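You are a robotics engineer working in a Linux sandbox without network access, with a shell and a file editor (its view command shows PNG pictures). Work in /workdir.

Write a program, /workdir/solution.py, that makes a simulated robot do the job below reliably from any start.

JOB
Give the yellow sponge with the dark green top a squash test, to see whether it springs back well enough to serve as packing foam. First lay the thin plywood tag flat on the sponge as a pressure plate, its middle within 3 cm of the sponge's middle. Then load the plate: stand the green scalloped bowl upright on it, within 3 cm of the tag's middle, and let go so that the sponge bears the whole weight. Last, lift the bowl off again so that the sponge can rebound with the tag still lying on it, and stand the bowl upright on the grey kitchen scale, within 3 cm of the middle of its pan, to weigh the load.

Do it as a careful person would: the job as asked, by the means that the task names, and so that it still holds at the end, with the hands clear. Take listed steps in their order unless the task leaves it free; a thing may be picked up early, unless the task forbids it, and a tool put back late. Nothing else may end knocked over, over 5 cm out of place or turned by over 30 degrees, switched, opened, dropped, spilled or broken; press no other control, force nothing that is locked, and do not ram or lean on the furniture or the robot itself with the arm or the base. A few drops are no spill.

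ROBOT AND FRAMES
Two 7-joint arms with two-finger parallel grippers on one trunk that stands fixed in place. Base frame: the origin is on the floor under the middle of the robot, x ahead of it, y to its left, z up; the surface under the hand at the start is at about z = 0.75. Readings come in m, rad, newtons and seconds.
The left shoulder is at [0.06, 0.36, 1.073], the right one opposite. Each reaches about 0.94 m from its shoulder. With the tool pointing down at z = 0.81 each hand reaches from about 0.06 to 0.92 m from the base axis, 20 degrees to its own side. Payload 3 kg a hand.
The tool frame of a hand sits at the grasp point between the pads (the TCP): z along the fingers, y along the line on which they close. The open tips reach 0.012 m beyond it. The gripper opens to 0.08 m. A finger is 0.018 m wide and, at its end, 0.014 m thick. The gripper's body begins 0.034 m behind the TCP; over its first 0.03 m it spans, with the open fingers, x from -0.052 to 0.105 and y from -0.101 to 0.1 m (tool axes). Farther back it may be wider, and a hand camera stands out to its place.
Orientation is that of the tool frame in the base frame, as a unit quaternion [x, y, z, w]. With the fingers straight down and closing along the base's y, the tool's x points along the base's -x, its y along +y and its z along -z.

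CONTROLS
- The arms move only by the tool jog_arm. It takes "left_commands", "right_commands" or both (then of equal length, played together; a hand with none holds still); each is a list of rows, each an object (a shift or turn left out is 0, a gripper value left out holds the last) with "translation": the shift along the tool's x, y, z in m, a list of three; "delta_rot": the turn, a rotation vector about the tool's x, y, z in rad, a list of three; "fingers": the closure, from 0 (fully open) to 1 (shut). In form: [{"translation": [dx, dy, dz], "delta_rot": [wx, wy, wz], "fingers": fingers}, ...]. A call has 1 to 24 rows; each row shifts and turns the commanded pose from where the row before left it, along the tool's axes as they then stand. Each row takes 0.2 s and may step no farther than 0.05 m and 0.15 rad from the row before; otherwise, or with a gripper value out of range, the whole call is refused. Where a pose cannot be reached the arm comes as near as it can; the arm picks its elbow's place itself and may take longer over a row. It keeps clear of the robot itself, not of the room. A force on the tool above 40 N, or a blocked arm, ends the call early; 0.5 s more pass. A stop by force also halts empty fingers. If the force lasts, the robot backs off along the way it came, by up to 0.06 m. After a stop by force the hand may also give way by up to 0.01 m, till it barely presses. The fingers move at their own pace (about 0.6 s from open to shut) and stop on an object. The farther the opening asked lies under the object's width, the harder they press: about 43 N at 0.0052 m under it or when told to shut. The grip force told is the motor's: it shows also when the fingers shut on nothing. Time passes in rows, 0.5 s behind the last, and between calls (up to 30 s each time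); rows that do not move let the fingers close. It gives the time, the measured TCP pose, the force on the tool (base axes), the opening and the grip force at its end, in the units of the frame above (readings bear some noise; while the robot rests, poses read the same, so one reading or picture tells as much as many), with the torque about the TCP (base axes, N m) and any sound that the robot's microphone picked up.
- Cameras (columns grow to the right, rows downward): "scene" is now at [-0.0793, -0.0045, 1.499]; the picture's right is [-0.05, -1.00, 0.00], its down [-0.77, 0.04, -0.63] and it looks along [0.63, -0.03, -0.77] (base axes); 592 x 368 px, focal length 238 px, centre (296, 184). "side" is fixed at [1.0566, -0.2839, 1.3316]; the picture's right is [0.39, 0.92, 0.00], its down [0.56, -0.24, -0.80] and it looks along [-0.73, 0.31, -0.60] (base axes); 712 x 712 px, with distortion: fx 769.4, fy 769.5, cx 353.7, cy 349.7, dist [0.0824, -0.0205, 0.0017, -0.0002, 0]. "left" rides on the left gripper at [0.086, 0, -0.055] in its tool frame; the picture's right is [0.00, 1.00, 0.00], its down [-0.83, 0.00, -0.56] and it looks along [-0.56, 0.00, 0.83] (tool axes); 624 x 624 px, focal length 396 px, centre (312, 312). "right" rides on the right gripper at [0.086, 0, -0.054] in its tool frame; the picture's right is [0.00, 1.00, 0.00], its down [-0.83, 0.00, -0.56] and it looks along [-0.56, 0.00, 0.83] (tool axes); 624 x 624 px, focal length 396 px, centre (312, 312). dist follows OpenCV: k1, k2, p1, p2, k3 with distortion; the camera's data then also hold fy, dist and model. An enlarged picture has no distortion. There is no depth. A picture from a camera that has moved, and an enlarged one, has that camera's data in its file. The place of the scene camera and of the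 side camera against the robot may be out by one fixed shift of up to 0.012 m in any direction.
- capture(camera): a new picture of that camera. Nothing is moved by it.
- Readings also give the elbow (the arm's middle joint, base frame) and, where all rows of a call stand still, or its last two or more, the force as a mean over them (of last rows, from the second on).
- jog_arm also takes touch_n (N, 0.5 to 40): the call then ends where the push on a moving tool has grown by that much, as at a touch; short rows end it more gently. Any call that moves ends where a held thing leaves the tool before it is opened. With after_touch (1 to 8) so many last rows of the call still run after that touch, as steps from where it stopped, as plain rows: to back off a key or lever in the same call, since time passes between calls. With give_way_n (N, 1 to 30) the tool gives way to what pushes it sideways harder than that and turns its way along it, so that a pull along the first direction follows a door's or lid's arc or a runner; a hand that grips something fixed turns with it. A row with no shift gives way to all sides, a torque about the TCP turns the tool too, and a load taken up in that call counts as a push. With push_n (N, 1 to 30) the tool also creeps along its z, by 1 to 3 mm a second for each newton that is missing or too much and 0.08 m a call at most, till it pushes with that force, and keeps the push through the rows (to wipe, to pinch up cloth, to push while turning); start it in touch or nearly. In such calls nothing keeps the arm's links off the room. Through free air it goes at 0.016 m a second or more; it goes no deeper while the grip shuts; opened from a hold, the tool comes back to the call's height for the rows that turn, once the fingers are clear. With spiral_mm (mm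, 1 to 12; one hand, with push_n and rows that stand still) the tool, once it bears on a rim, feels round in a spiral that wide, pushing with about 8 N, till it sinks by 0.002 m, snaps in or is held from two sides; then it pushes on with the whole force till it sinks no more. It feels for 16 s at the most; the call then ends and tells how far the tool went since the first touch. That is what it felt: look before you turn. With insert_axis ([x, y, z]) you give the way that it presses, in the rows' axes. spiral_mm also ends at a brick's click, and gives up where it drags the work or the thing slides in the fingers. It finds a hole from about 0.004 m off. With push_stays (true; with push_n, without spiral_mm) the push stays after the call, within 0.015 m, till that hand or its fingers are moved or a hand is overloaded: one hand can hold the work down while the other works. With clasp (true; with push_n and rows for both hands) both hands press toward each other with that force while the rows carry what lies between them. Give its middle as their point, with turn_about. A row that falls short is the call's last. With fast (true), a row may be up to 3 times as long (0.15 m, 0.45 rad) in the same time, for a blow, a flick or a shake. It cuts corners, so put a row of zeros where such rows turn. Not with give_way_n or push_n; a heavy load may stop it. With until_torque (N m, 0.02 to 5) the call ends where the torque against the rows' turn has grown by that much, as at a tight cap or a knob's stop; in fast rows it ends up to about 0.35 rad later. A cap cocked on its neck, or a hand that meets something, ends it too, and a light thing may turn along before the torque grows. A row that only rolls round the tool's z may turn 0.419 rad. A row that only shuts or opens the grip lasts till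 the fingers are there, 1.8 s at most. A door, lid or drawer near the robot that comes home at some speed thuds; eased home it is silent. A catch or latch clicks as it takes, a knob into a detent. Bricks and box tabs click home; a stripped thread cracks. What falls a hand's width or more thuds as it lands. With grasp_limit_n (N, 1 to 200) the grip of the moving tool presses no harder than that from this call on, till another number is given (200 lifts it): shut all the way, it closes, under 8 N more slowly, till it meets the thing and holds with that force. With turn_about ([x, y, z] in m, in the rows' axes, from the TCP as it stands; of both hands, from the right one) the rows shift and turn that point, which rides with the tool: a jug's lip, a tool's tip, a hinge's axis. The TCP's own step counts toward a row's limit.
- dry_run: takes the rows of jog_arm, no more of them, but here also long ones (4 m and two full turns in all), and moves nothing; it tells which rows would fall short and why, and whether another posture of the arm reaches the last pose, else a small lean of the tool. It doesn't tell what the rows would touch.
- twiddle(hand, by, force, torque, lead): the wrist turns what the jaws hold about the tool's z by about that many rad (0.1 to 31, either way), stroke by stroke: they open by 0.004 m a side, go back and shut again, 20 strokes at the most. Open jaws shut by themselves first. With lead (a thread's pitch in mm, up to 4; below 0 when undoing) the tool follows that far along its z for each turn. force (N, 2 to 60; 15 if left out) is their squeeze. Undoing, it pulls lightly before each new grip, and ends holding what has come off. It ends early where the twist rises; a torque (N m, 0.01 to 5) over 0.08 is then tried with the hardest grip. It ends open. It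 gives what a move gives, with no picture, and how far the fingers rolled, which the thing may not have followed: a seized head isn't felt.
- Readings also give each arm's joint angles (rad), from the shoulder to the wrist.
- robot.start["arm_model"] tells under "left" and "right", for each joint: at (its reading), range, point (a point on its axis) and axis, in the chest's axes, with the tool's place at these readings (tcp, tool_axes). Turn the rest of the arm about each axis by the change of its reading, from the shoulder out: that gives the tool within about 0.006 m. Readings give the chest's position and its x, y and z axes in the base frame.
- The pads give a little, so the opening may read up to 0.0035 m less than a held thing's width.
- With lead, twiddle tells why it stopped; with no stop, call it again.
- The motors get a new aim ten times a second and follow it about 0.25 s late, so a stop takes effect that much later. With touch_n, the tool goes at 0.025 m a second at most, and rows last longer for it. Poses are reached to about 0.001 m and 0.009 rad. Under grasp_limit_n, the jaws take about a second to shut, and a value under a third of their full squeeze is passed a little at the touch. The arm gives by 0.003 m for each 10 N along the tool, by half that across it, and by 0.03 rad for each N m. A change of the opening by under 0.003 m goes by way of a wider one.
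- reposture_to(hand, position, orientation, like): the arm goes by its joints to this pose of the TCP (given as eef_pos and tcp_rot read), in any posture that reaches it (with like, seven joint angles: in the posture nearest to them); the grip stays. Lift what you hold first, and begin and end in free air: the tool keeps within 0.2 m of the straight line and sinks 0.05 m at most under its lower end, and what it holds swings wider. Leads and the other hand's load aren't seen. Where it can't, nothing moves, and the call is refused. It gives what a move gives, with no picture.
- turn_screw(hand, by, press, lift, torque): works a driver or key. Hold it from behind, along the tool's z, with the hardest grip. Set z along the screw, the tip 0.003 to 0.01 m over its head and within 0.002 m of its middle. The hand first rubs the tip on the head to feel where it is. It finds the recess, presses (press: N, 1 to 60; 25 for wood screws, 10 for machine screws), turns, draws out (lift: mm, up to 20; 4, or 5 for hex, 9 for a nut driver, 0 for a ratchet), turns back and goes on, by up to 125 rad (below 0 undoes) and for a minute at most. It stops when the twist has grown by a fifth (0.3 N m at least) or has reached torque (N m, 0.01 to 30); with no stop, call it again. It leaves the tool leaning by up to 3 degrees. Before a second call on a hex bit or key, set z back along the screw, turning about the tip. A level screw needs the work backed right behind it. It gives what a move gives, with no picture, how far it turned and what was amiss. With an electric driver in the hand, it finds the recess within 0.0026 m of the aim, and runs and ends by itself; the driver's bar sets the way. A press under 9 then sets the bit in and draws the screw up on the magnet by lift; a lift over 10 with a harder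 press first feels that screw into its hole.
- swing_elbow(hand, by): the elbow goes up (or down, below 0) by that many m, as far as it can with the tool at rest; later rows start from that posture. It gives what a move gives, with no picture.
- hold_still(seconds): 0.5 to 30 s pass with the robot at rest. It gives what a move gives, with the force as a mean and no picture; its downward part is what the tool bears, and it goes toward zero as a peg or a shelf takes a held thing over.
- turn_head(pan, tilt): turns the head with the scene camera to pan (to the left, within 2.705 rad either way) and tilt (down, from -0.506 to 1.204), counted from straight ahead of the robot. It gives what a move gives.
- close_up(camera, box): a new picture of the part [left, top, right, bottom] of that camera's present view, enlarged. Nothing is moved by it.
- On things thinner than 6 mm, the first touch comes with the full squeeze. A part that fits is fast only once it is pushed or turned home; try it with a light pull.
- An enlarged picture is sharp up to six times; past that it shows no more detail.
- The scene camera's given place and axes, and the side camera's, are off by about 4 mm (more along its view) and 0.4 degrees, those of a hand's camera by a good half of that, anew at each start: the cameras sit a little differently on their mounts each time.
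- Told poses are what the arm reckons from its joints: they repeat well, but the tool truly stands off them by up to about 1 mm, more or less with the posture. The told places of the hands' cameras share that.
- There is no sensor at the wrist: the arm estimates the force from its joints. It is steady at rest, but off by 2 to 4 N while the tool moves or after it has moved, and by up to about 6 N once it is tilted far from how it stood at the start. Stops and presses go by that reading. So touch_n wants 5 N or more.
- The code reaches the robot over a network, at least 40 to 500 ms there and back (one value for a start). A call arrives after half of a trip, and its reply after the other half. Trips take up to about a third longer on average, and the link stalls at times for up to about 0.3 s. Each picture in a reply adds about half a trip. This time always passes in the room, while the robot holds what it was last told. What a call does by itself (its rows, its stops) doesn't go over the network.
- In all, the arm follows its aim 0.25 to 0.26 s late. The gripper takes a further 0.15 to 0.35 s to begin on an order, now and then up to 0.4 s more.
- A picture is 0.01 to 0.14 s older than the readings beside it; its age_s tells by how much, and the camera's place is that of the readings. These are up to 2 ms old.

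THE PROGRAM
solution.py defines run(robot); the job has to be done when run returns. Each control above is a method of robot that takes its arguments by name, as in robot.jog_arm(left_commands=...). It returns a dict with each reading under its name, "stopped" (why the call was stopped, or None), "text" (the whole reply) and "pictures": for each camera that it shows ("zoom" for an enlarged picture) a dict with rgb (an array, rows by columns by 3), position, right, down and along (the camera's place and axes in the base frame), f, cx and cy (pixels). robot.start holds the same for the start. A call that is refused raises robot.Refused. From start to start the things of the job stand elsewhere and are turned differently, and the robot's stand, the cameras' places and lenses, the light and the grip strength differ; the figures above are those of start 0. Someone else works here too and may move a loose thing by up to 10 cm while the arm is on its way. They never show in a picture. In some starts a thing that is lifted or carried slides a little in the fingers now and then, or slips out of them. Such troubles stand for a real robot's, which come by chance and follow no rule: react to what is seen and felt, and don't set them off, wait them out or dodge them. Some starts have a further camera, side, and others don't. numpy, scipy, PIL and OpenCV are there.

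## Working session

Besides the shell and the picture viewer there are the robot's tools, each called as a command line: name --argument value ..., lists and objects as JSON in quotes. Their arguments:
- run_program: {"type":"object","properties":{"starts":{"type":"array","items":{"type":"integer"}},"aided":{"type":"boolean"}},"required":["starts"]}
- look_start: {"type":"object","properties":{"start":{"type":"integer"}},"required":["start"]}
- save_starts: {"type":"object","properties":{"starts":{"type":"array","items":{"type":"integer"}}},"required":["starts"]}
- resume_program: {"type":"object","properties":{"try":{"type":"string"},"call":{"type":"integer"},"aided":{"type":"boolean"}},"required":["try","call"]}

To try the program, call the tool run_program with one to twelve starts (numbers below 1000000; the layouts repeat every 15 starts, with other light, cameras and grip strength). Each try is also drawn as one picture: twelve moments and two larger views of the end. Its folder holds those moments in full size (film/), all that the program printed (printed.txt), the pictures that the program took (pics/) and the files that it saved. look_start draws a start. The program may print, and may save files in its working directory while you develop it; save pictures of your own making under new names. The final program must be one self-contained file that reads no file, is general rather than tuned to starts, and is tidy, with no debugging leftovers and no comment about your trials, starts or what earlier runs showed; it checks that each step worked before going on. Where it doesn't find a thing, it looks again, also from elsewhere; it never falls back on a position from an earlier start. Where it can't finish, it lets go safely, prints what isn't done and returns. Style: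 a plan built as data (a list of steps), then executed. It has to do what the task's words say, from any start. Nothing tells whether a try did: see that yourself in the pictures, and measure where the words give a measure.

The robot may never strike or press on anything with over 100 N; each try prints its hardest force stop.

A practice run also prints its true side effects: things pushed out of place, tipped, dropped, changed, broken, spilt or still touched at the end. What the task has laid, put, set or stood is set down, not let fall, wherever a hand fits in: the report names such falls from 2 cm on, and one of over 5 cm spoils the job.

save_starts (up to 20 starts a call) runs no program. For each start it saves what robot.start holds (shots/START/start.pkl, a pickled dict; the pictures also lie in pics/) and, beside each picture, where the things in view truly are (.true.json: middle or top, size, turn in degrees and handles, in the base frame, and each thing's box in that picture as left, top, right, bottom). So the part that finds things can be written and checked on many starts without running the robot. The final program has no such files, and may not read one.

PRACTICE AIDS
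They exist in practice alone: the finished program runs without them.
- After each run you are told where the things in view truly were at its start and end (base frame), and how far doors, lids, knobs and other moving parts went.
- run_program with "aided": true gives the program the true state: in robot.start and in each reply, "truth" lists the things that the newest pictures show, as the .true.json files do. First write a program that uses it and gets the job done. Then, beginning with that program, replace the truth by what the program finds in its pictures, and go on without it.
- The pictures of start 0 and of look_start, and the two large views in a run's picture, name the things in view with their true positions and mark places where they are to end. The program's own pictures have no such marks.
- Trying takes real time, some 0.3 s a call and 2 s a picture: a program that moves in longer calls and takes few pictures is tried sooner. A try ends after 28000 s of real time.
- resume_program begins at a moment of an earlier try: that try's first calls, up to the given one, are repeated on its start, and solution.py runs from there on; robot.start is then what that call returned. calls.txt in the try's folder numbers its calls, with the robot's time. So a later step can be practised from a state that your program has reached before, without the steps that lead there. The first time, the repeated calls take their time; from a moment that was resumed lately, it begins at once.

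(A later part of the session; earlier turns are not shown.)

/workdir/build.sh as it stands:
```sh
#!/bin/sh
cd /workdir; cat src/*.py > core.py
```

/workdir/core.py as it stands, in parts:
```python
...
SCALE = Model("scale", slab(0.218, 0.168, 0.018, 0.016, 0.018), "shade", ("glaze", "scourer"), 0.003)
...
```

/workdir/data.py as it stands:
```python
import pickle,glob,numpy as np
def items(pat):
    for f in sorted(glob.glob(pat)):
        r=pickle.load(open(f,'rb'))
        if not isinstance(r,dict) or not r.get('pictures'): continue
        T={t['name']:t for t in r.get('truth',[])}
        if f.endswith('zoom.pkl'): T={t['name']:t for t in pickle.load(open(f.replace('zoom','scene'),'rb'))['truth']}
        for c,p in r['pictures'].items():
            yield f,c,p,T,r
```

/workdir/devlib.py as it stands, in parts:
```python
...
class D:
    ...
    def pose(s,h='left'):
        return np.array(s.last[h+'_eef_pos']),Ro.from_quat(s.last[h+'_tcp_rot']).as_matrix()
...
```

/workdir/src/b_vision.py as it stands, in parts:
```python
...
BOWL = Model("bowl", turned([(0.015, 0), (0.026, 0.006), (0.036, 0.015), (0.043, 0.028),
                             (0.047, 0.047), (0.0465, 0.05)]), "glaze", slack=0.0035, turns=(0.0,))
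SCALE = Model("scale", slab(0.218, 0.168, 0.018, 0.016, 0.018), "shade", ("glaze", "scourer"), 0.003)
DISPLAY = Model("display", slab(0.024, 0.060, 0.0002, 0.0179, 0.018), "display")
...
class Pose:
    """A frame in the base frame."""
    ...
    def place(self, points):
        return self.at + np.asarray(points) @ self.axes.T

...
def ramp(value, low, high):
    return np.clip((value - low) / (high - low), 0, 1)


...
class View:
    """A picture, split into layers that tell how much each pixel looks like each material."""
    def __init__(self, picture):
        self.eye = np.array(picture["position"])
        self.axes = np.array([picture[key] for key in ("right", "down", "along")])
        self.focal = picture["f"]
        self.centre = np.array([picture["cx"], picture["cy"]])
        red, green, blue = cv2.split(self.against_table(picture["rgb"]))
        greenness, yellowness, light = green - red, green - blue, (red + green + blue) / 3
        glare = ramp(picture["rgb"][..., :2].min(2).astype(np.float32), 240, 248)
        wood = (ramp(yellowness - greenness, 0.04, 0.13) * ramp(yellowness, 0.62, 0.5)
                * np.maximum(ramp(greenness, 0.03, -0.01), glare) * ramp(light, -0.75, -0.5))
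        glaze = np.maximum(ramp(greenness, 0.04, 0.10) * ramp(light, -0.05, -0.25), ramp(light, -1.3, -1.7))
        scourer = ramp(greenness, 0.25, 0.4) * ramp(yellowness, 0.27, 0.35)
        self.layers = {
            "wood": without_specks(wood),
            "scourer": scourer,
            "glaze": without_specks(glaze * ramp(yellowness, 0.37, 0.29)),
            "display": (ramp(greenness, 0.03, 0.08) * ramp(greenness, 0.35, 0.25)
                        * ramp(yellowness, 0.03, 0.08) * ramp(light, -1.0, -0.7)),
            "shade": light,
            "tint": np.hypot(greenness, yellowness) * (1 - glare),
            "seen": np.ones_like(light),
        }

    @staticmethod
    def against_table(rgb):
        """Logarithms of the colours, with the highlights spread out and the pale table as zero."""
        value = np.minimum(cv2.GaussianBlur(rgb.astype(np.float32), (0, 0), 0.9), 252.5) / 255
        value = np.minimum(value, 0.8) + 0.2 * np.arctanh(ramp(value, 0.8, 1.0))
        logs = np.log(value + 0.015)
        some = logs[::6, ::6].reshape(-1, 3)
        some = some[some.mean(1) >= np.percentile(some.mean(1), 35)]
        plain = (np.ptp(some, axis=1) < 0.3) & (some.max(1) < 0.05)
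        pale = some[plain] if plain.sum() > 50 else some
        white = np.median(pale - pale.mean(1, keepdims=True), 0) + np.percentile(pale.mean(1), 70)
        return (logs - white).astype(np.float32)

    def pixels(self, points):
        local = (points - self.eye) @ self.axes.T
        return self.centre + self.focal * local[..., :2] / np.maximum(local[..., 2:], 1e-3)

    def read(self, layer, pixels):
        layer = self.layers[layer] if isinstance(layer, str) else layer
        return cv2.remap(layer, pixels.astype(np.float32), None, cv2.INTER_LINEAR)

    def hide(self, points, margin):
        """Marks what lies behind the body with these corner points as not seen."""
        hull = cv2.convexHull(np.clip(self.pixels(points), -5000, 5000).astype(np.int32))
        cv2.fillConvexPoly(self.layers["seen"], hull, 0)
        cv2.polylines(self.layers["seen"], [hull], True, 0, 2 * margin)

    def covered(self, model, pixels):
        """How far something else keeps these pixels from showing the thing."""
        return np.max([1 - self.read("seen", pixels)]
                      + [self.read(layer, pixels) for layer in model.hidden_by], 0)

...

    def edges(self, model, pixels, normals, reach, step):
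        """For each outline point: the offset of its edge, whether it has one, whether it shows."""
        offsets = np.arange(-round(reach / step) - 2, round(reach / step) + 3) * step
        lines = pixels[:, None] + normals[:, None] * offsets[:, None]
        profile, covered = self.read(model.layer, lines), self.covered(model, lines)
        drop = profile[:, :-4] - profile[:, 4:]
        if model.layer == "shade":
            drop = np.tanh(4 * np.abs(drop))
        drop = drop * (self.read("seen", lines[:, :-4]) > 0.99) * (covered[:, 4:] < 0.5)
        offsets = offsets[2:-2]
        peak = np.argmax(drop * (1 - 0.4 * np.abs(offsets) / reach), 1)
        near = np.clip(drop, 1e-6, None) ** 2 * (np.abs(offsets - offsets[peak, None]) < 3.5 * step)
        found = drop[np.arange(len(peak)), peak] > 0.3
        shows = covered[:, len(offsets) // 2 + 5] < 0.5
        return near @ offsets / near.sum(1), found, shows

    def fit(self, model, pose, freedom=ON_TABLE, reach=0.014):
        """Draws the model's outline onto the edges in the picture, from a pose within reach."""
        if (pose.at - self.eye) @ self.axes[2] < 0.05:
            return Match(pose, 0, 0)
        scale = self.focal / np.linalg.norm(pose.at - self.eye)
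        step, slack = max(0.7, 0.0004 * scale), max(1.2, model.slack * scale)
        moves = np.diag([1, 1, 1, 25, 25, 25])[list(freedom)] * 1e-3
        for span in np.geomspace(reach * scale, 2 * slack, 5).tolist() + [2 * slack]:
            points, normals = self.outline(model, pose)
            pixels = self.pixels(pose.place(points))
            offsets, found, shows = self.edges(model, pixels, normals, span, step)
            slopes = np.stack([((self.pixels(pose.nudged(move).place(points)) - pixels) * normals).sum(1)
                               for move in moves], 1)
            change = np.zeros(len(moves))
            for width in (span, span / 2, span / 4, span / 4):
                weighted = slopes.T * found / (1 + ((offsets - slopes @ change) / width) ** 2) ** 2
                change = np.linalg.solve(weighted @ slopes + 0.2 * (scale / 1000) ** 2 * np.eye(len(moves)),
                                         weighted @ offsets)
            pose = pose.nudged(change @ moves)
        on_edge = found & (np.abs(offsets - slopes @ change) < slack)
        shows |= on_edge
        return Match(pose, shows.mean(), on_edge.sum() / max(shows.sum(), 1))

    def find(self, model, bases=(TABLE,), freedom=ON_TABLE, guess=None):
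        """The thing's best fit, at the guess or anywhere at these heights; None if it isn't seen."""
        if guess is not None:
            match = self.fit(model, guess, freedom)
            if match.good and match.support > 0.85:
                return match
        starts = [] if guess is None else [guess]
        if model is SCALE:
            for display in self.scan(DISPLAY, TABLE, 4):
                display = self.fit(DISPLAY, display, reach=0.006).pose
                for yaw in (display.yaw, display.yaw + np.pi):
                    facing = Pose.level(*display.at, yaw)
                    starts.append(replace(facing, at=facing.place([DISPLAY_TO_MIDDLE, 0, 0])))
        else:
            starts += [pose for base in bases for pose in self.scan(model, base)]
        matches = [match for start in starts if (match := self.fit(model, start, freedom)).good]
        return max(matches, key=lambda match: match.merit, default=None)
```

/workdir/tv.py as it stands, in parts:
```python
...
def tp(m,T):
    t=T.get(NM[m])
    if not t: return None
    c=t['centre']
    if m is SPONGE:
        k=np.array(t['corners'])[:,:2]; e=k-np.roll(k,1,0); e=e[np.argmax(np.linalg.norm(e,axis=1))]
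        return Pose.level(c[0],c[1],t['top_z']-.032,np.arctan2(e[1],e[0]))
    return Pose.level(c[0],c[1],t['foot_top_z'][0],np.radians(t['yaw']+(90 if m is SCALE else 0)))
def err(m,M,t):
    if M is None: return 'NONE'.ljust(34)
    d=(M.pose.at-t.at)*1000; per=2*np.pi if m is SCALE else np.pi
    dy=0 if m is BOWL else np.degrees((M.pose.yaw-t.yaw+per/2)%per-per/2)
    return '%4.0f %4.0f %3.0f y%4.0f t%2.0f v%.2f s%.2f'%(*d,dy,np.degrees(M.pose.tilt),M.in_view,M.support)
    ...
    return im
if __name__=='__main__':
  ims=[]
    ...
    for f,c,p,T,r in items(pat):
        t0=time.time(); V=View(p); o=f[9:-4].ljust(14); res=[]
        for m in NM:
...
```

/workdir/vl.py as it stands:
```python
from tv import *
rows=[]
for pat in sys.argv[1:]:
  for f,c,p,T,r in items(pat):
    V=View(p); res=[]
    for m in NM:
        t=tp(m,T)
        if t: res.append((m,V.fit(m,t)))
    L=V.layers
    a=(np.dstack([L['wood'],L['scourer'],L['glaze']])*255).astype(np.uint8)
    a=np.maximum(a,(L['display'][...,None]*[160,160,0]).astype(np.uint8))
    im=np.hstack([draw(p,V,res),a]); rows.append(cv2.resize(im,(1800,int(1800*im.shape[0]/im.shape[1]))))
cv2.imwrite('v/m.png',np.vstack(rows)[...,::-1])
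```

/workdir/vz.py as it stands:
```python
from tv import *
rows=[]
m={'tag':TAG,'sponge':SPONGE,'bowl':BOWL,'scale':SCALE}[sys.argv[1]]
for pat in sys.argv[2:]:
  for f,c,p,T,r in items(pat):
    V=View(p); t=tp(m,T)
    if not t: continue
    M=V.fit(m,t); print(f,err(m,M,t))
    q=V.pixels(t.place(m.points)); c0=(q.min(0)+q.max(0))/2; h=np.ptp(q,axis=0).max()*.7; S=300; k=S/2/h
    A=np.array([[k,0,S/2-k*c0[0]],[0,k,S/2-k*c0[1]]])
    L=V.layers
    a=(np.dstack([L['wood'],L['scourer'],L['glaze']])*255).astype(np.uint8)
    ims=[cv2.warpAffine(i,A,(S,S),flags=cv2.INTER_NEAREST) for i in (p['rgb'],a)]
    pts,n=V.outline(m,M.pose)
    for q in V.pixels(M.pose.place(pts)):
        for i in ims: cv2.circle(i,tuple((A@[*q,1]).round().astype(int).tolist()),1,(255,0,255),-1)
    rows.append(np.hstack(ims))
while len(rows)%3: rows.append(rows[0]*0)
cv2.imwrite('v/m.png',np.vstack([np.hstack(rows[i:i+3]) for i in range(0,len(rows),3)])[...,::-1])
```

View /workdir/v/m.png

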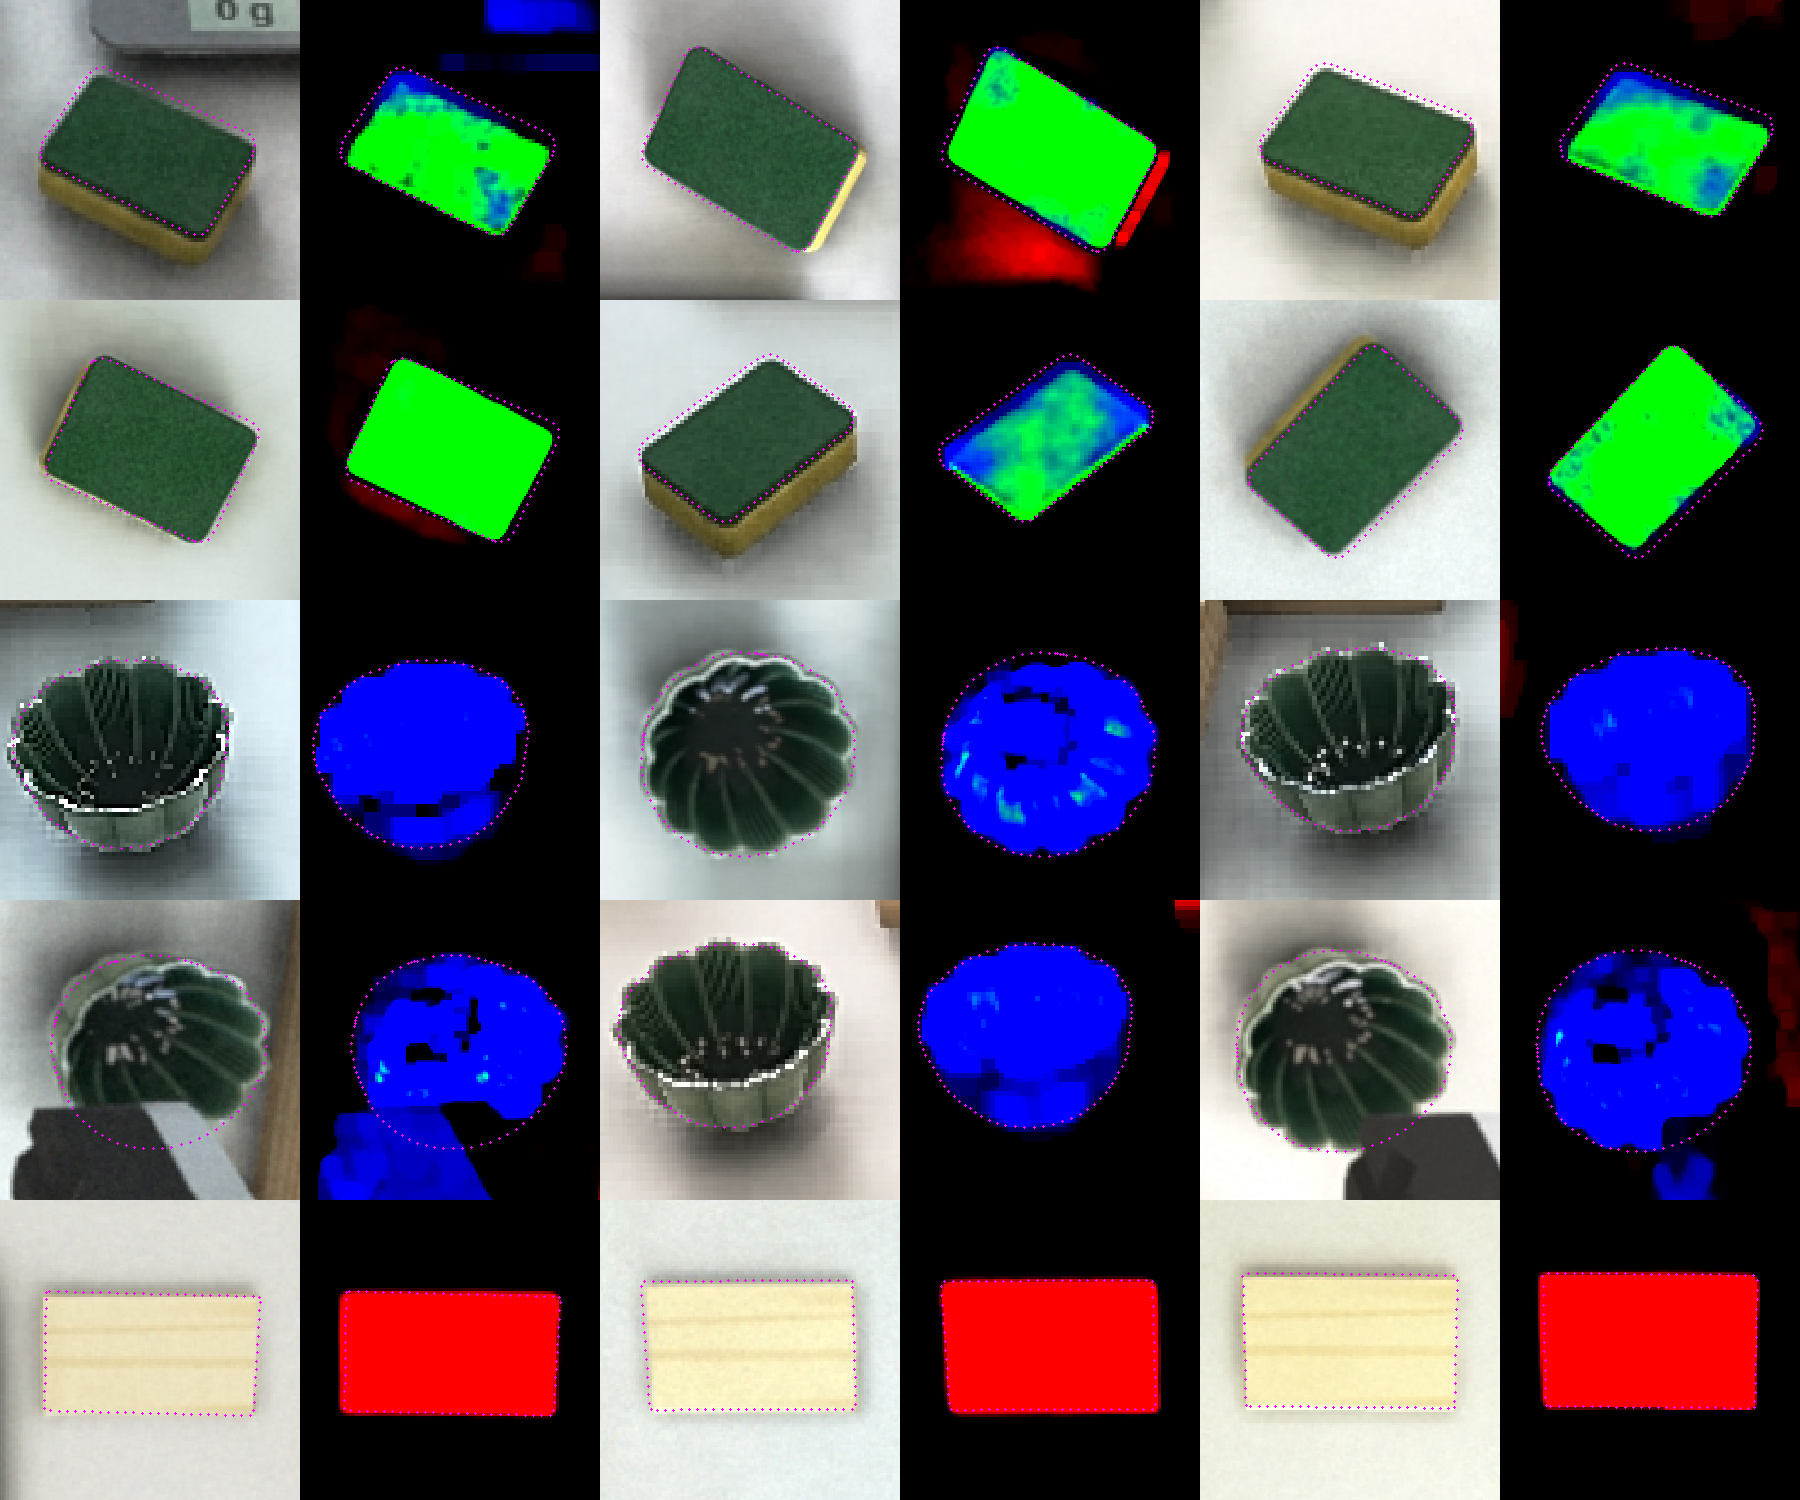

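```bash
cd /workdir && python3 - <<'E'
s=open('src/b_vision.py').read()
a=s.index('    def edges(');b=s.index('    def fit(')
s=s[:a]+'''    def edges(self, model, pixels, normals, reach, step):
        """For each outline point: the offset of its edge, whether it has one, whether it shows."""
        half = round(reach / step)
        offsets = np.arange(-half - 5, half + 6) * step
        lines = pixels[:, None] + normals[:, None] * offsets[:, None]
        colours, seen = self.read("colour", lines), self.read("seen", lines) > 0.99
        covered = self.covered(model, lines) > 0.5
        contrast = np.linalg.norm(colours[:, 6:-4] - colours[:, 4:-6], axis=2)
        if model.layer:
            own = self.read(model.layer, lines)
            border = np.maximum(own[:, :-10], own[:, 2:-8]) - np.minimum(own[:, 8:-2], own[:, 10:])
            strength = ramp(border, 0.1, 0.6) * contrast / (contrast + 8)
        else:
            strength = contrast / (contrast + 24)
        strength *= seen[:, :-10] & seen[:, 10:] & ~covered[:, 9:-1]
        offsets = offsets[5:-5]
        peak = np.argmax(strength * (1 - 0.3 * np.abs(offsets) / reach), 1)
        near = (contrast ** 2 + 1e-3) * (np.abs(offsets - offsets[peak, None]) < 2.5 * step)
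        found = strength[np.arange(len(peak)), peak] > 0.25
        return near @ offsets / near.sum(1), found, seen[:, half] & ~covered[:, half + 9]

'''+s[b:]
s=s.replace('''        red, green, blue = cv2.split(self.against_table(picture["rgb"]))''','''        colour = cv2.GaussianBlur(picture["rgb"].astype(np.float32), (0, 0), 0.9)
        red, green, blue = cv2.split(self.against_table(colour))''')
s=s.replace('''glare = ramp(picture["rgb"][..., :2].min(2).astype(np.float32), 240, 248)''','glare = ramp(np.minimum(colour[..., 0], colour[..., 1]), 240, 248)')
s=s.replace('''def against_table(rgb)''','def against_table(colour)').replace('np.minimum(cv2.GaussianBlur(rgb.astype(np.float32), (0, 0), 0.9), 252.5)','np.minimum(colour, 252.5)')
s=s.replace('''"shade": light,''','''"colour": colour,''').replace('''0.018), "shade", (''','''0.018), "", (''')
s=s.replace('ramp(greenness, 0.25, 0.4) * ramp(yellowness, 0.27, 0.35)','ramp(greenness, 0.2, 0.35) * ramp(yellowness, 0.23, 0.32)').replace('ramp(yellowness, 0.37, 0.29)','ramp(yellowness, 0.35, 0.27)')
s=s.replace('(0.047, 0.047), (0.0465, 0.05)','(0.046, 0.045), (0.046, 0.05)')
s=s.replace("max(0.7, 0.0004 * scale), max(1.2, model.slack * scale)","max(0.8, 0.0004 * scale), max(1.5, model.slack * scale)")
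s=s.replace('''    def covered(self''','''    def hide_fingers(self, tool, gap):
        for side in (-1, 1):
            corners = [(x, side * (gap / 2 + y), z) for x in (-0.012, 0.010)
                       for y, z in ((-0.001, 0.012), (0.016, 0.012), (-0.001, -0.02),
                                    (0.003, -0.04), (0.05, -0.035))]
            self.hide(tool.place(corners), 5)

    def covered(self''')
open('src/b_vision.py','w').write(s)
s=open('tv.py').read()
s=s.replace("if __name__","""def mk(c,p,r):
    V=View(p)
    if c=='left': V.hide_fingers(Pose(np.array(r['left_eef_pos']),Ro.from_quat(r['left_tcp_rot']).as_matrix()),r['left_finger_gap'])
    return V
if __name__""").replace("V=View(p); o","V=mk(c,p,r); o")
open('tv.py','w').write(s)
for n in ['vz.py','vl.py']:
    s=open(n).read().replace('V=View(p)','V=mk(c,p,r)'); open(n,'w').write(s)
s=open('data.py').read()
s=s.replace("        if f.endswith('zoom.pkl'): T={t['name']:t for t in pickle.load(open(f.replace('zoom','scene'),'rb'))['truth']}\n","""        if '005_' in f:
            for n in ['scene','high','scale']:
                for t in pickle.load(open(f[:f.rfind('/')]+'/'+n+'.pkl','rb'))['truth']: T.setdefault(t['name'],t)
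""")
open('data.py','w').write(s)
E
./build.sh; python3 tv.py 'runs/005_start*/zoom.pkl' 'runs/005_start*/high.pkl'
```

```text
start0/zoom   |  -2    2   0 y   2 t 0 v1.00 s0.93|  -5    1   0 y  -0 t 0 v1.00 s1.00|  -5    1   0 y   0 t 0 v1.00 s1.00|NONE                               0.27
start1/zoom   |  10   -6   0 y  -1 t 0 v1.00 s1.00|   9   -6   0 y  -0 t 0 v1.00 s1.00|   9   -7   0 y   0 t 0 v1.00 s0.94|   9   -7   0 y  -1 t 0 v1.00 s0.93 0.28
start10/zoom  |   6   10   0 y   0 t 0 v1.00 s1.00|   5    8   0 y   1 t 0 v0.94 s1.00|   9   12   0 y   0 t 0 v1.00 s0.95|   8   10   0 y  -0 t 0 v1.00 s0.97 0.28
start11/zoom  |  -8   -7   0 y  -0 t 0 v1.00 s1.00|  -7   -7   0 y   0 t 0 v1.00 s1.00|  -8   -8   0 y   0 t 0 v1.00 s0.99|  -6   -7   0 y  -0 t 0 v1.00 s0.96 0.27
start2/zoom   |   0    8   0 y   1 t 0 v1.00 s0.99|  -2    7   0 y  -0 t 0 v1.00 s1.00|  -0    8   0 y   0 t 0 v1.00 s1.00|  -0    6   0 y  -0 t 0 v1.00 s1.00 0.29
start3/zoom   |   2   -2   0 y   1 t 0 v1.00 s1.00|   0   -2   0 y  -0 t 0 v1.00 s1.00|   2   -2   0 y   0 t 0 v1.00 s0.95|   3   -2   0 y  -0 t 0 v1.00 s0.99 0.28
start4/zoom   |  -4    0   0 y   0 t 0 v1.00 s0.99|  -6   -0   0 y  -0 t 0 v1.00 s1.00|  -7   -1   0 y   0 t 0 v1.00 s0.94|  -7    1   0 y   0 t 0 v1.00 s0.99 0.29
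start5/zoom   |   4   -9   0 y   0 t 0 v1.00 s0.95|   3   -8   0 y   0 t 0 v1.00 s1.00|   4   -9   0 y   0 t 0 v1.00 s0.96|   5   -9   0 y  -0 t 0 v1.00 s0.97 0.28
start6/zoom   |  -0   10   0 y   2 t 0 v1.00 s1.00|  -1    6   0 y   1 t 0 v1.00 s1.00|  -4   12   0 y   0 t 0 v1.00 s0.89|   3    8   0 y   1 t 0 v1.00 s0.94 0.28
start7/zoom   |   5    2   0 y  -0 t 0 v1.00 s0.95|   4    2   0 y   0 t 0 v1.00 s1.00|   5    1   0 y   0 t 0 v1.00 s0.94|NONE                               0.27
start8/zoom   |   2   -9   0 y  -0 t 0 v1.00 s1.00|  -2  -11   0 y   0 t 0 v0.90 s1.00|   3   -6   0 y   0 t 0 v1.00 s0.94|NONE                               0.27
start9/zoom   |   3   -2   0 y   1 t 0 v1.00 s1.00|   2   -3   0 y   0 t 0 v0.99 s1.00|   2   -2   0 y   0 t 0 v1.00 s0.84|NONE                               0.27Traceback (most recent call last):
  File "/workdir/tv.py", line 35, in <module>
    t0=time.time(); V=mk(c,p,r); o=f[9:-4].ljust(14); res=[]
                      ~~^^^^^^^
  File "/workdir/tv.py", line 29, in mk
    if c=='left': V.hide_fingers(Pose(np.array(r['left_eef_pos']),Ro.from_quat(r['left_tcp_rot']).as_matrix()),r['left_finger_gap'])
                                               ~^^^^^^^^^^^^^^^^
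KeyError: 'left_eef_pos'
```

```bash
cd /workdir && python3 - <<'E'
s=open('tv.py').read()
a=s.index("    if c=='left': V.hide");b=s.index("    return V\n")
s=s[:a]+"""    if c=='left':
        C=np.array([[0,1,0],[-.828,0,-.561],[-.561,0,.828]]); R=V.axes.T@C
        V.tool=Pose(V.eye-R@[.086,0,-.055],R); V.hide_fingers(V.tool,gap)
"""+s[b:]
s=s.replace('def mk(c,p,r):','def mk(c,p,r,gap=.08):')
open('tv.py','w').write(s)
E
cat > t3.py <<'E'
from tv import *
for pat in ['runs/005_start*/zoom.pkl','runs/005_start*/scale.pkl']:
  for f,c,p,T,r in items(pat):
    V=mk(c,p,r); t=tp(SCALE,T); M=V.fit(SCALE,t,reach=.02)
    L=V.against_table(V.layers['colour'])
    P=M.pose.place([[-.086+a,b,.018] for a in np.linspace(-.008,.008,5) for b in (-.025,-.022,-.019,.019,.022,.025)])
    Q=M.pose.place([[-.06+a,b,.018] for a in np.linspace(-.008,.008,5) for b in (-.025,-.022,-.019,.019,.022,.025)])
    o=''
    for X in (P,Q):
        v=np.median(V.read(L,V.pixels(X)[None])[0],0); o+=' g %.2f y %.2f l %.2f |'%(v[1]-v[0],v[1]-v[2],v.mean())
    print(f[9:],err(SCALE,M,t),o)
E
python3 t3.py
```

```text
start0/zoom.pkl   -7    3   0 y   0 t 0 v1.00 s0.99  g 0.10 y 0.05 l -0.22 | g 0.02 y -0.02 l -0.43 |
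start1/zoom.pkl   10   -2   0 y  -4 t 0 v1.00 s0.66  g 0.05 y 0.00 l -0.56 | g 0.03 y -0.02 l -0.53 |
start10/zoom.pkl    8   10   0 y  -0 t 0 v1.00 s0.97  g 0.11 y 0.06 l -0.22 | g 0.03 y -0.03 l -0.49 |
start11/zoom.pkl   -6   -7   0 y  -0 t 0 v1.00 s0.96  g 0.10 y 0.07 l -0.17 | g 0.01 y -0.00 l -0.38 |
start2/zoom.pkl   -0    6   0 y  -0 t 0 v1.00 s1.00  g 0.11 y 0.07 l -0.24 | g 0.03 y -0.02 l -0.53 |
start3/zoom.pkl    3   -2   0 y  -0 t 0 v1.00 s0.99  g 0.08 y 0.07 l -0.21 | g 0.00 y -0.01 l -0.42 |
start4/zoom.pkl   -7    1   0 y   0 t 0 v1.00 s0.97  g 0.10 y 0.07 l -0.30 | g 0.02 y -0.01 l -0.55 |
start5/zoom.pkl    5   -9   0 y  -0 t 0 v1.00 s0.97  g 0.12 y 0.07 l -0.18 | g 0.04 y -0.02 l -0.45 |
start6/zoom.pkl    3    8   0 y   1 t 0 v1.00 s0.93  g 0.11 y 0.08 l -0.20 | g 0.01 y -0.00 l -0.43 |
start7/zoom.pkl    4    4   0 y   0 t 0 v1.00 s0.94  g 0.10 y 0.06 l -0.24 | g 0.04 y -0.02 l -0.54 |
start8/zoom.pkl    2    1   0 y  -1 t 0 v1.00 s0.65  g 0.03 y 0.00 l -0.54 | g 0.01 y -0.01 l -0.38 |
start9/zoom.pkl    4   -3   0 y  -0 t 0 v1.00 s0.99  g 0.08 y 0.06 l -0.20 | g 0.01 y -0.01 l -0.40 |
start0/scale.pkl    0    2   0 y   0 t 0 v0.97 s0.97  g 0.11 y 0.07 l -0.17 | g 0.03 y -0.03 l -0.51 |
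start1/scale.pkl   -5    7   0 y  -0 t 0 v0.94 s0.84  g 0.09 y 0.07 l -0.09 | g 0.03 y -0.04 l -0.44 |
start10/scale.pkl    3   -2   0 y   0 t 0 v1.00 s0.99  g 0.09 y 0.06 l -0.00 | g 0.03 y -0.04 l -0.41 |
start11/scale.pkl   -0    3   0 y   0 t 0 v0.97 s1.00  g 0.06 y 0.09 l -0.13 | g 0.02 y -0.02 l -0.51 |
start2/scale.pkl   -1    3   0 y  -0 t 0 v0.96 s0.48  g 0.08 y 0.08 l -0.09 | g 0.02 y -0.03 l -0.50 |
start3/scale.pkl    1   -2   0 y   0 t 0 v1.00 s1.00  g 0.08 y 0.08 l -0.15 | g 0.03 y -0.03 l -0.54 |
start4/scale.pkl    1    1   0 y  -0 t 0 v0.99 s0.97  g 0.10 y 0.07 l -0.27 | g 0.03 y -0.04 l -0.55 |
start5/scale.pkl    3    2   0 y  -0 t 0 v1.00 s0.78  g 0.07 y 0.08 l -0.11 | g 0.02 y -0.02 l -0.49 |
start6/scale.pkl    2   -1   0 y   0 t 0 v1.00 s0.95  g 0.15 y 0.08 l -0.24 | g 0.04 y -0.03 l -0.50 |
start7/scale.pkl   -0    3   0 y   0 t 0 v0.97 s0.97  g 0.08 y 0.05 l -0.01 | g 0.03 y -0.03 l -0.46 |
start8/scale.pkl    0   -2   0 y  -0 t 0 v0.97 s0.97  g 0.11 y 0.06 l -0.26 | g 0.03 y -0.04 l -0.54 |
start9/scale.pkl   -1    3   0 y  -0 t 0 v0.97 s0.78  g 0.08 y 0.05 l -0.06 | g 0.03 y -0.05 l -0.46 |
```

```bash
cd /workdir && python3 - <<'E'
s=open('src/b_vision.py').read()
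s=s.replace('''            strength = contrast / (contrast + 24)
''','''            strength = ramp(contrast, 4, 22) * np.linspace(1, 0.35, contrast.shape[1])
''')
s=s.replace('''            "display": (ramp(greenness, 0.03, 0.08) * ramp(greenness, 0.35, 0.25)
                        * ramp(yellowness, 0.03, 0.08) * ramp(light, -1.0, -0.7)),''','''            "display": (ramp(greenness + yellowness, 0.05, 0.12) * ramp(greenness, 0.0, 0.04)
                        * ramp(light, -1.1, -0.7)),''')
s=s.replace('''                for yaw in (display.yaw, display.yaw + np.pi):
''','''                for yaw in display.yaw + np.radians([-5, 0, 5, 175, 180, 185]):
''').replace('("glaze", "scourer"), 0.003)','("glaze", "scourer"), 0.004)')
open('src/b_vision.py','w').write(s)
E
./build.sh; python3 t3.py | cut -c1-52;  python3 tv.py 'runs/005_start*/zoom.pkl' 'runs/005_start*/high*.pkl'
```

```text
start0/zoom.pkl   -4    3   0 y   0 t 0 v1.00 s0.99 
start1/zoom.pkl    9   -7   0 y  -0 t 0 v1.00 s0.88 
start10/zoom.pkl    9   10   0 y  -0 t 0 v0.96 s0.96
start11/zoom.pkl   -5   -7   0 y  -0 t 0 v1.00 s0.95
start2/zoom.pkl    0    6   0 y  -0 t 0 v1.00 s0.91 
start3/zoom.pkl    3   -2   0 y  -0 t 0 v1.00 s0.88 
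start4/zoom.pkl   -6    0   0 y   0 t 0 v1.00 s0.96 
start5/zoom.pkl    5   -9   0 y  -0 t 0 v1.00 s0.86 
start6/zoom.pkl    4    8   0 y   1 t 0 v1.00 s0.89 
start7/zoom.pkl    5    4   0 y   0 t 0 v1.00 s0.88 
start8/zoom.pkl    2  -11   0 y  -0 t 0 v1.00 s0.72 
start9/zoom.pkl    5   -3   0 y  -0 t 0 v1.00 s0.93 
start0/scale.pkl    0    2   0 y  -0 t 0 v0.97 s0.96
start1/scale.pkl   -5    6   0 y  -1 t 0 v0.95 s0.97
start10/scale.pkl    3   -3   0 y   0 t 0 v1.00 s0.9
start11/scale.pkl   -0    2   0 y   0 t 0 v0.97 s0.9
start2/scale.pkl    4    3   0 y  -0 t 0 v1.00 s0.60
start3/scale.pkl    1   -2   0 y   0 t 0 v1.00 s0.99
start4/scale.pkl    3    1   0 y  -0 t 0 v0.99 s0.95
start5/scale.pkl    3    1   0 y  -0 t 0 v1.00 s0.80
start6/scale.pkl    4   -3   0 y  -0 t 0 v1.00 s0.96
start7/scale.pkl   -0    3   0 y   0 t 0 v0.97 s0.97
start8/scale.pkl   -0   -2   0 y   0 t 0 v0.97 s0.99
start9/scale.pkl   -1    1   0 y  -0 t 0 v0.97 s0.99
start0/zoom   |  -2    2   0 y   2 t 0 v1.00 s0.93|  -5    1   0 y  -0 t 0 v1.00 s1.00|  -5    1   0 y   0 t 0 v1.00 s1.00|  -4    3   0 y   0 t 0 v1.00 s0.99 0.32
start1/zoom   |  10   -6   0 y  -1 t 0 v1.00 s1.00|   9   -6   0 y  -0 t 0 v1.00 s1.00|   9   -7   0 y   0 t 0 v1.00 s0.94|   9   -7   0 y  -0 t 0 v1.00 s0.88 0.31
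start10/zoom  |   6   10   0 y   0 t 0 v1.00 s1.00|   5    8   0 y   1 t 0 v0.94 s1.00|   9   12   0 y   0 t 0 v1.00 s0.95|   9   10   0 y  -0 t 0 v0.96 s0.96 0.31
start11/zoom  |  -8   -7   0 y  -0 t 0 v1.00 s1.00|  -7   -7   0 y   0 t 0 v1.00 s1.00|  -8   -8   0 y   0 t 0 v1.00 s0.99|  -6   -7   0 y  -0 t 0 v1.00 s0.96 0.31
start2/zoom   |   0    8   0 y   1 t 0 v1.00 s0.99|  -2    7   0 y  -0 t 0 v1.00 s1.00|  -0    8   0 y   0 t 0 v1.00 s1.00|   0    6   0 y  -0 t 0 v1.00 s0.93 0.31
start3/zoom   |   2   -2   0 y   1 t 0 v1.00 s1.00|   0   -2   0 y  -0 t 0 v1.00 s1.00|   2   -2   0 y   0 t 0 v1.00 s0.95|   3   -2   0 y  -0 t 0 v1.00 s0.89 0.31
start4/zoom   |  -4    0   0 y   0 t 0 v1.00 s0.99|  -6   -0   0 y  -0 t 0 v1.00 s1.00|  -7   -1   0 y   0 t 0 v1.00 s0.94|  -6    0   0 y   0 t 0 v1.00 s0.96 0.32
start5/zoom   |   4   -9   0 y   0 t 0 v1.00 s0.95|   3   -8   0 y   0 t 0 v1.00 s1.00|   4   -9   0 y   0 t 0 v1.00 s0.96|   5   -9   0 y  -0 t 0 v1.00 s0.88 0.31
start6/zoom   |  -0   10   0 y   2 t 0 v1.00 s1.00|  -1    6   0 y   1 t 0 v1.00 s1.00|  -4   12   0 y   0 t 0 v1.00 s0.89|   4    8   0 y   1 t 0 v1.00 s0.89 0.32
start7/zoom   |   5    2   0 y  -0 t 0 v1.00 s0.95|   4    2   0 y   0 t 0 v1.00 s1.00|   5    1   0 y   0 t 0 v1.00 s0.94|   6    4   0 y   0 t 0 v1.00 s0.95 0.31
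start8/zoom   |   2   -9   0 y  -0 t 0 v1.00 s1.00|  -2  -11   0 y   0 t 0 v0.90 s1.00|   3   -6   0 y   0 t 0 v1.00 s0.94|   2  -11   0 y  -0 t 0 v1.00 s0.71 0.31
start9/zoom   |   3   -2   0 y   1 t 0 v1.00 s1.00|   2   -3   0 y   0 t 0 v0.99 s1.00|   2   -2   0 y   0 t 0 v1.00 s0.84|   5   -3   0 y  -0 t 0 v1.00 s0.93 0.31
start0/high   |  -1    1   0 y   0 t 0 v1.00 s0.94|  -2    0   0 y   0 t 0 v1.00 s1.00|   0    0   0 y   0 t 0 v1.00 s0.99|  -0    1   0 y   1 t 0 v0.86 s0.87 0.31
start0/high2  |NONE                              |  -1    1   0 y   0 t 0 v1.00 s1.00|   0    1   0 y   0 t 0 v0.66 s0.98|  -0    3   0 y   0 t 0 v1.00 s0.89 0.31
start1/high   |  -4    3   0 y  -0 t 0 v1.00 s1.00|  -6    2   0 y  -1 t 0 v1.00 s1.00|   1    5   0 y   0 t 0 v0.79 s0.97|  -5   -3   0 y  -1 t 0 v1.00 s0.70 0.34
start1/high2  |NONE                              |NONE                              |NONE                              |   1    9   0 y  -0 t 0 v1.00 s0.99 0.29
start10/high  |   1   -4   0 y  -0 t 0 v1.00 s1.00|   1   -2   0 y   0 t 0 v0.93 s1.00|   4   -2   0 y   0 t 0 v0.78 s0.85|   1   -2   0 y   1 t 0 v0.85 s0.90 0.34
start10/high2 |  -1   -3   0 y   0 t 0 v0.40 s1.00|  -2   -3   0 y   0 t 0 v1.00 s1.00|NONE                              |  -2   -1   0 y   0 t 0 v1.00 s0.94 0.32
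start11/high  |  -0    1   0 y   0 t 0 v1.00 s0.99|  -1   -1   0 y   0 t 0 v1.00 s1.00|   2    2   0 y   0 t 0 v1.00 s0.94|   1    1   0 y  -0 t 0 v0.86 s1.00 0.30
start11/high2 |NONE                              |   0    1   0 y   0 t 0 v1.00 s1.00|NONE                              |   2    2   0 y   0 t 0 v1.00 s0.97 0.34
start2/high   |   2   -0   0 y  -0 t 0 v1.00 s1.00|  -1    1   0 y  -0 t 0 v1.00 s1.00|   7    4   0 y   0 t 0 v0.84 s0.93|   3   -3   0 y   1 t 0 v0.91 s0.78 0.34
start2/high2  |   1    0   0 y  -0 t 0 v0.59 s1.00|  -2    0   0 y   0 t 0 v0.33 s1.00|NONE                              |NONE                               0.29
start3/high   |   2   -3   0 y   1 t 0 v1.00 s1.00|   2   -4   0 y  -0 t 0 v1.00 s1.00|   3   -1   0 y   0 t 0 v1.00 s0.96|   2   -2   0 y   0 t 0 v0.86 s0.96 0.30
start3/high2  |  -4   -2   0 y   1 t 0 v0.59 s1.00|  -3   -3   0 y  -0 t 0 v1.00 s1.00|NONE                              |  -3    0   0 y   0 t 0 v1.00 s0.96 0.30
start4/high   |  -0    1   0 y   0 t 0 v1.00 s1.00|   0    2   0 y  -0 t 0 v0.99 s1.00|  -0   -2   0 y   0 t 0 v1.00 s0.85|  -1    3   0 y   1 t 0 v0.96 s0.90 0.31
start4/high2  |   3   -1   0 y  -0 t 0 v1.00 s0.99|   3    0   0 y  -0 t 0 v1.00 s1.00|NONE                              |   2    1   0 y  -0 t 0 v1.00 s0.99 0.30
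start5/high   |  -2    0   0 y   2 t 0 v1.00 s0.79|  -1   -0   0 y  -0 t 0 v1.00 s1.00|  -3   -3   0 y   0 t 0 v1.00 s0.90|  -2    2   0 y  -0 t 0 v0.94 s0.83 0.34
start5/high2  |NONE                              |NONE                              |NONE                              |   1    1   0 y  -0 t 0 v1.00 s0.95 0.35
start6/high   |   3   -1   0 y   1 t 0 v1.00 s1.00|   4   -1   0 y   1 t 0 v0.96 s1.00|   3   -2   0 y   0 t 0 v1.00 s0.82|   4    1   0 y   0 t 0 v0.96 s0.96 0.33
start6/high2  |  -1   -5   0 y   0 t 0 v1.00 s1.00|  -1   -5   0 y   0 t 0 v1.00 s1.00|NONE                              |  -2   -4   0 y  -1 t 0 v1.00 s0.97 0.35
start7/high   |  -1    0   0 y   0 t 0 v1.00 s1.00|  -1    2   0 y   0 t 0 v1.00 s1.00|  -0    3   0 y   0 t 0 v0.64 s0.86|   0    0   0 y   0 t 0 v0.94 s0.91 0.37
start7/high2  |  -0    2   0 y   0 t 0 v1.00 s1.00|NONE                              |NONE                              |   2    4   0 y   0 t 0 v1.00 s0.93 0.29
start8/high   |   0   -4   0 y   0 t 0 v1.00 s1.00|  -1   -4   0 y   0 t 0 v0.46 s0.97|   2   -2   0 y   0 t 0 v1.00 s0.90|   0   -3   0 y   0 t 0 v1.00 s0.96 0.32
start8/high2  |  -2   -2   0 y   0 t 0 v1.00 s1.00|  -2   -1   0 y   1 t 0 v0.94 s1.00|NONE                              |  -3    1   0 y   0 t 0 v1.00 s0.82 0.35
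start9/high   |  -2   -0   0 y  -0 t 0 v1.00 s1.00|  -3   -2   0 y   0 t 0 v1.00 s1.00|   1    1   0 y   0 t 0 v1.00 s0.93|  -1   -2   0 y  -1 t 0 v0.86 s0.96 0.37
start9/high2  |  -3    3   0 y  -0 t 0 v0.81 s1.00|  -4    2   0 y   0 t 0 v1.00 s1.00|NONE                              |  -1    3   0 y  -0 t 0 v1.00 s0.99 0.29
```

```bash
cd /workdir && sed -i 's/S=300/S=int(__import__("os").environ.get("S",300))/' vz.py && S=450 python3 vz.py scale runs/005_start{2,5}/scale.pkl runs/005_start8/zoom.pkl runs/005_start{1,2}/high.pkl runs/005_start2/high2.pkl; python3 -c "
import cv2,numpy as np
m=cv2.imread('v/m.png'); cv2.imwrite('v/m.png',np.hstack([m[:,i:i+450] for i in (0,900,1800)]))"
```

```text
runs/005_start2/scale.pkl   -1    3   0 y  -0 t 0 v0.96 s0.69
runs/005_start5/scale.pkl    3    1   0 y  -0 t 0 v1.00 s0.80
runs/005_start8/zoom.pkl    3    1   0 y  -1 t 0 v1.00 s0.59
runs/005_start1/high.pkl   -5    1   0 y  -0 t 0 v1.00 s0.70
runs/005_start2/high.pkl    2   -5   0 y  -0 t 0 v0.93 s0.70
runs/005_start2/high2.pkl    5    1   0 y  -0 t 0 v1.00 s0.60
```

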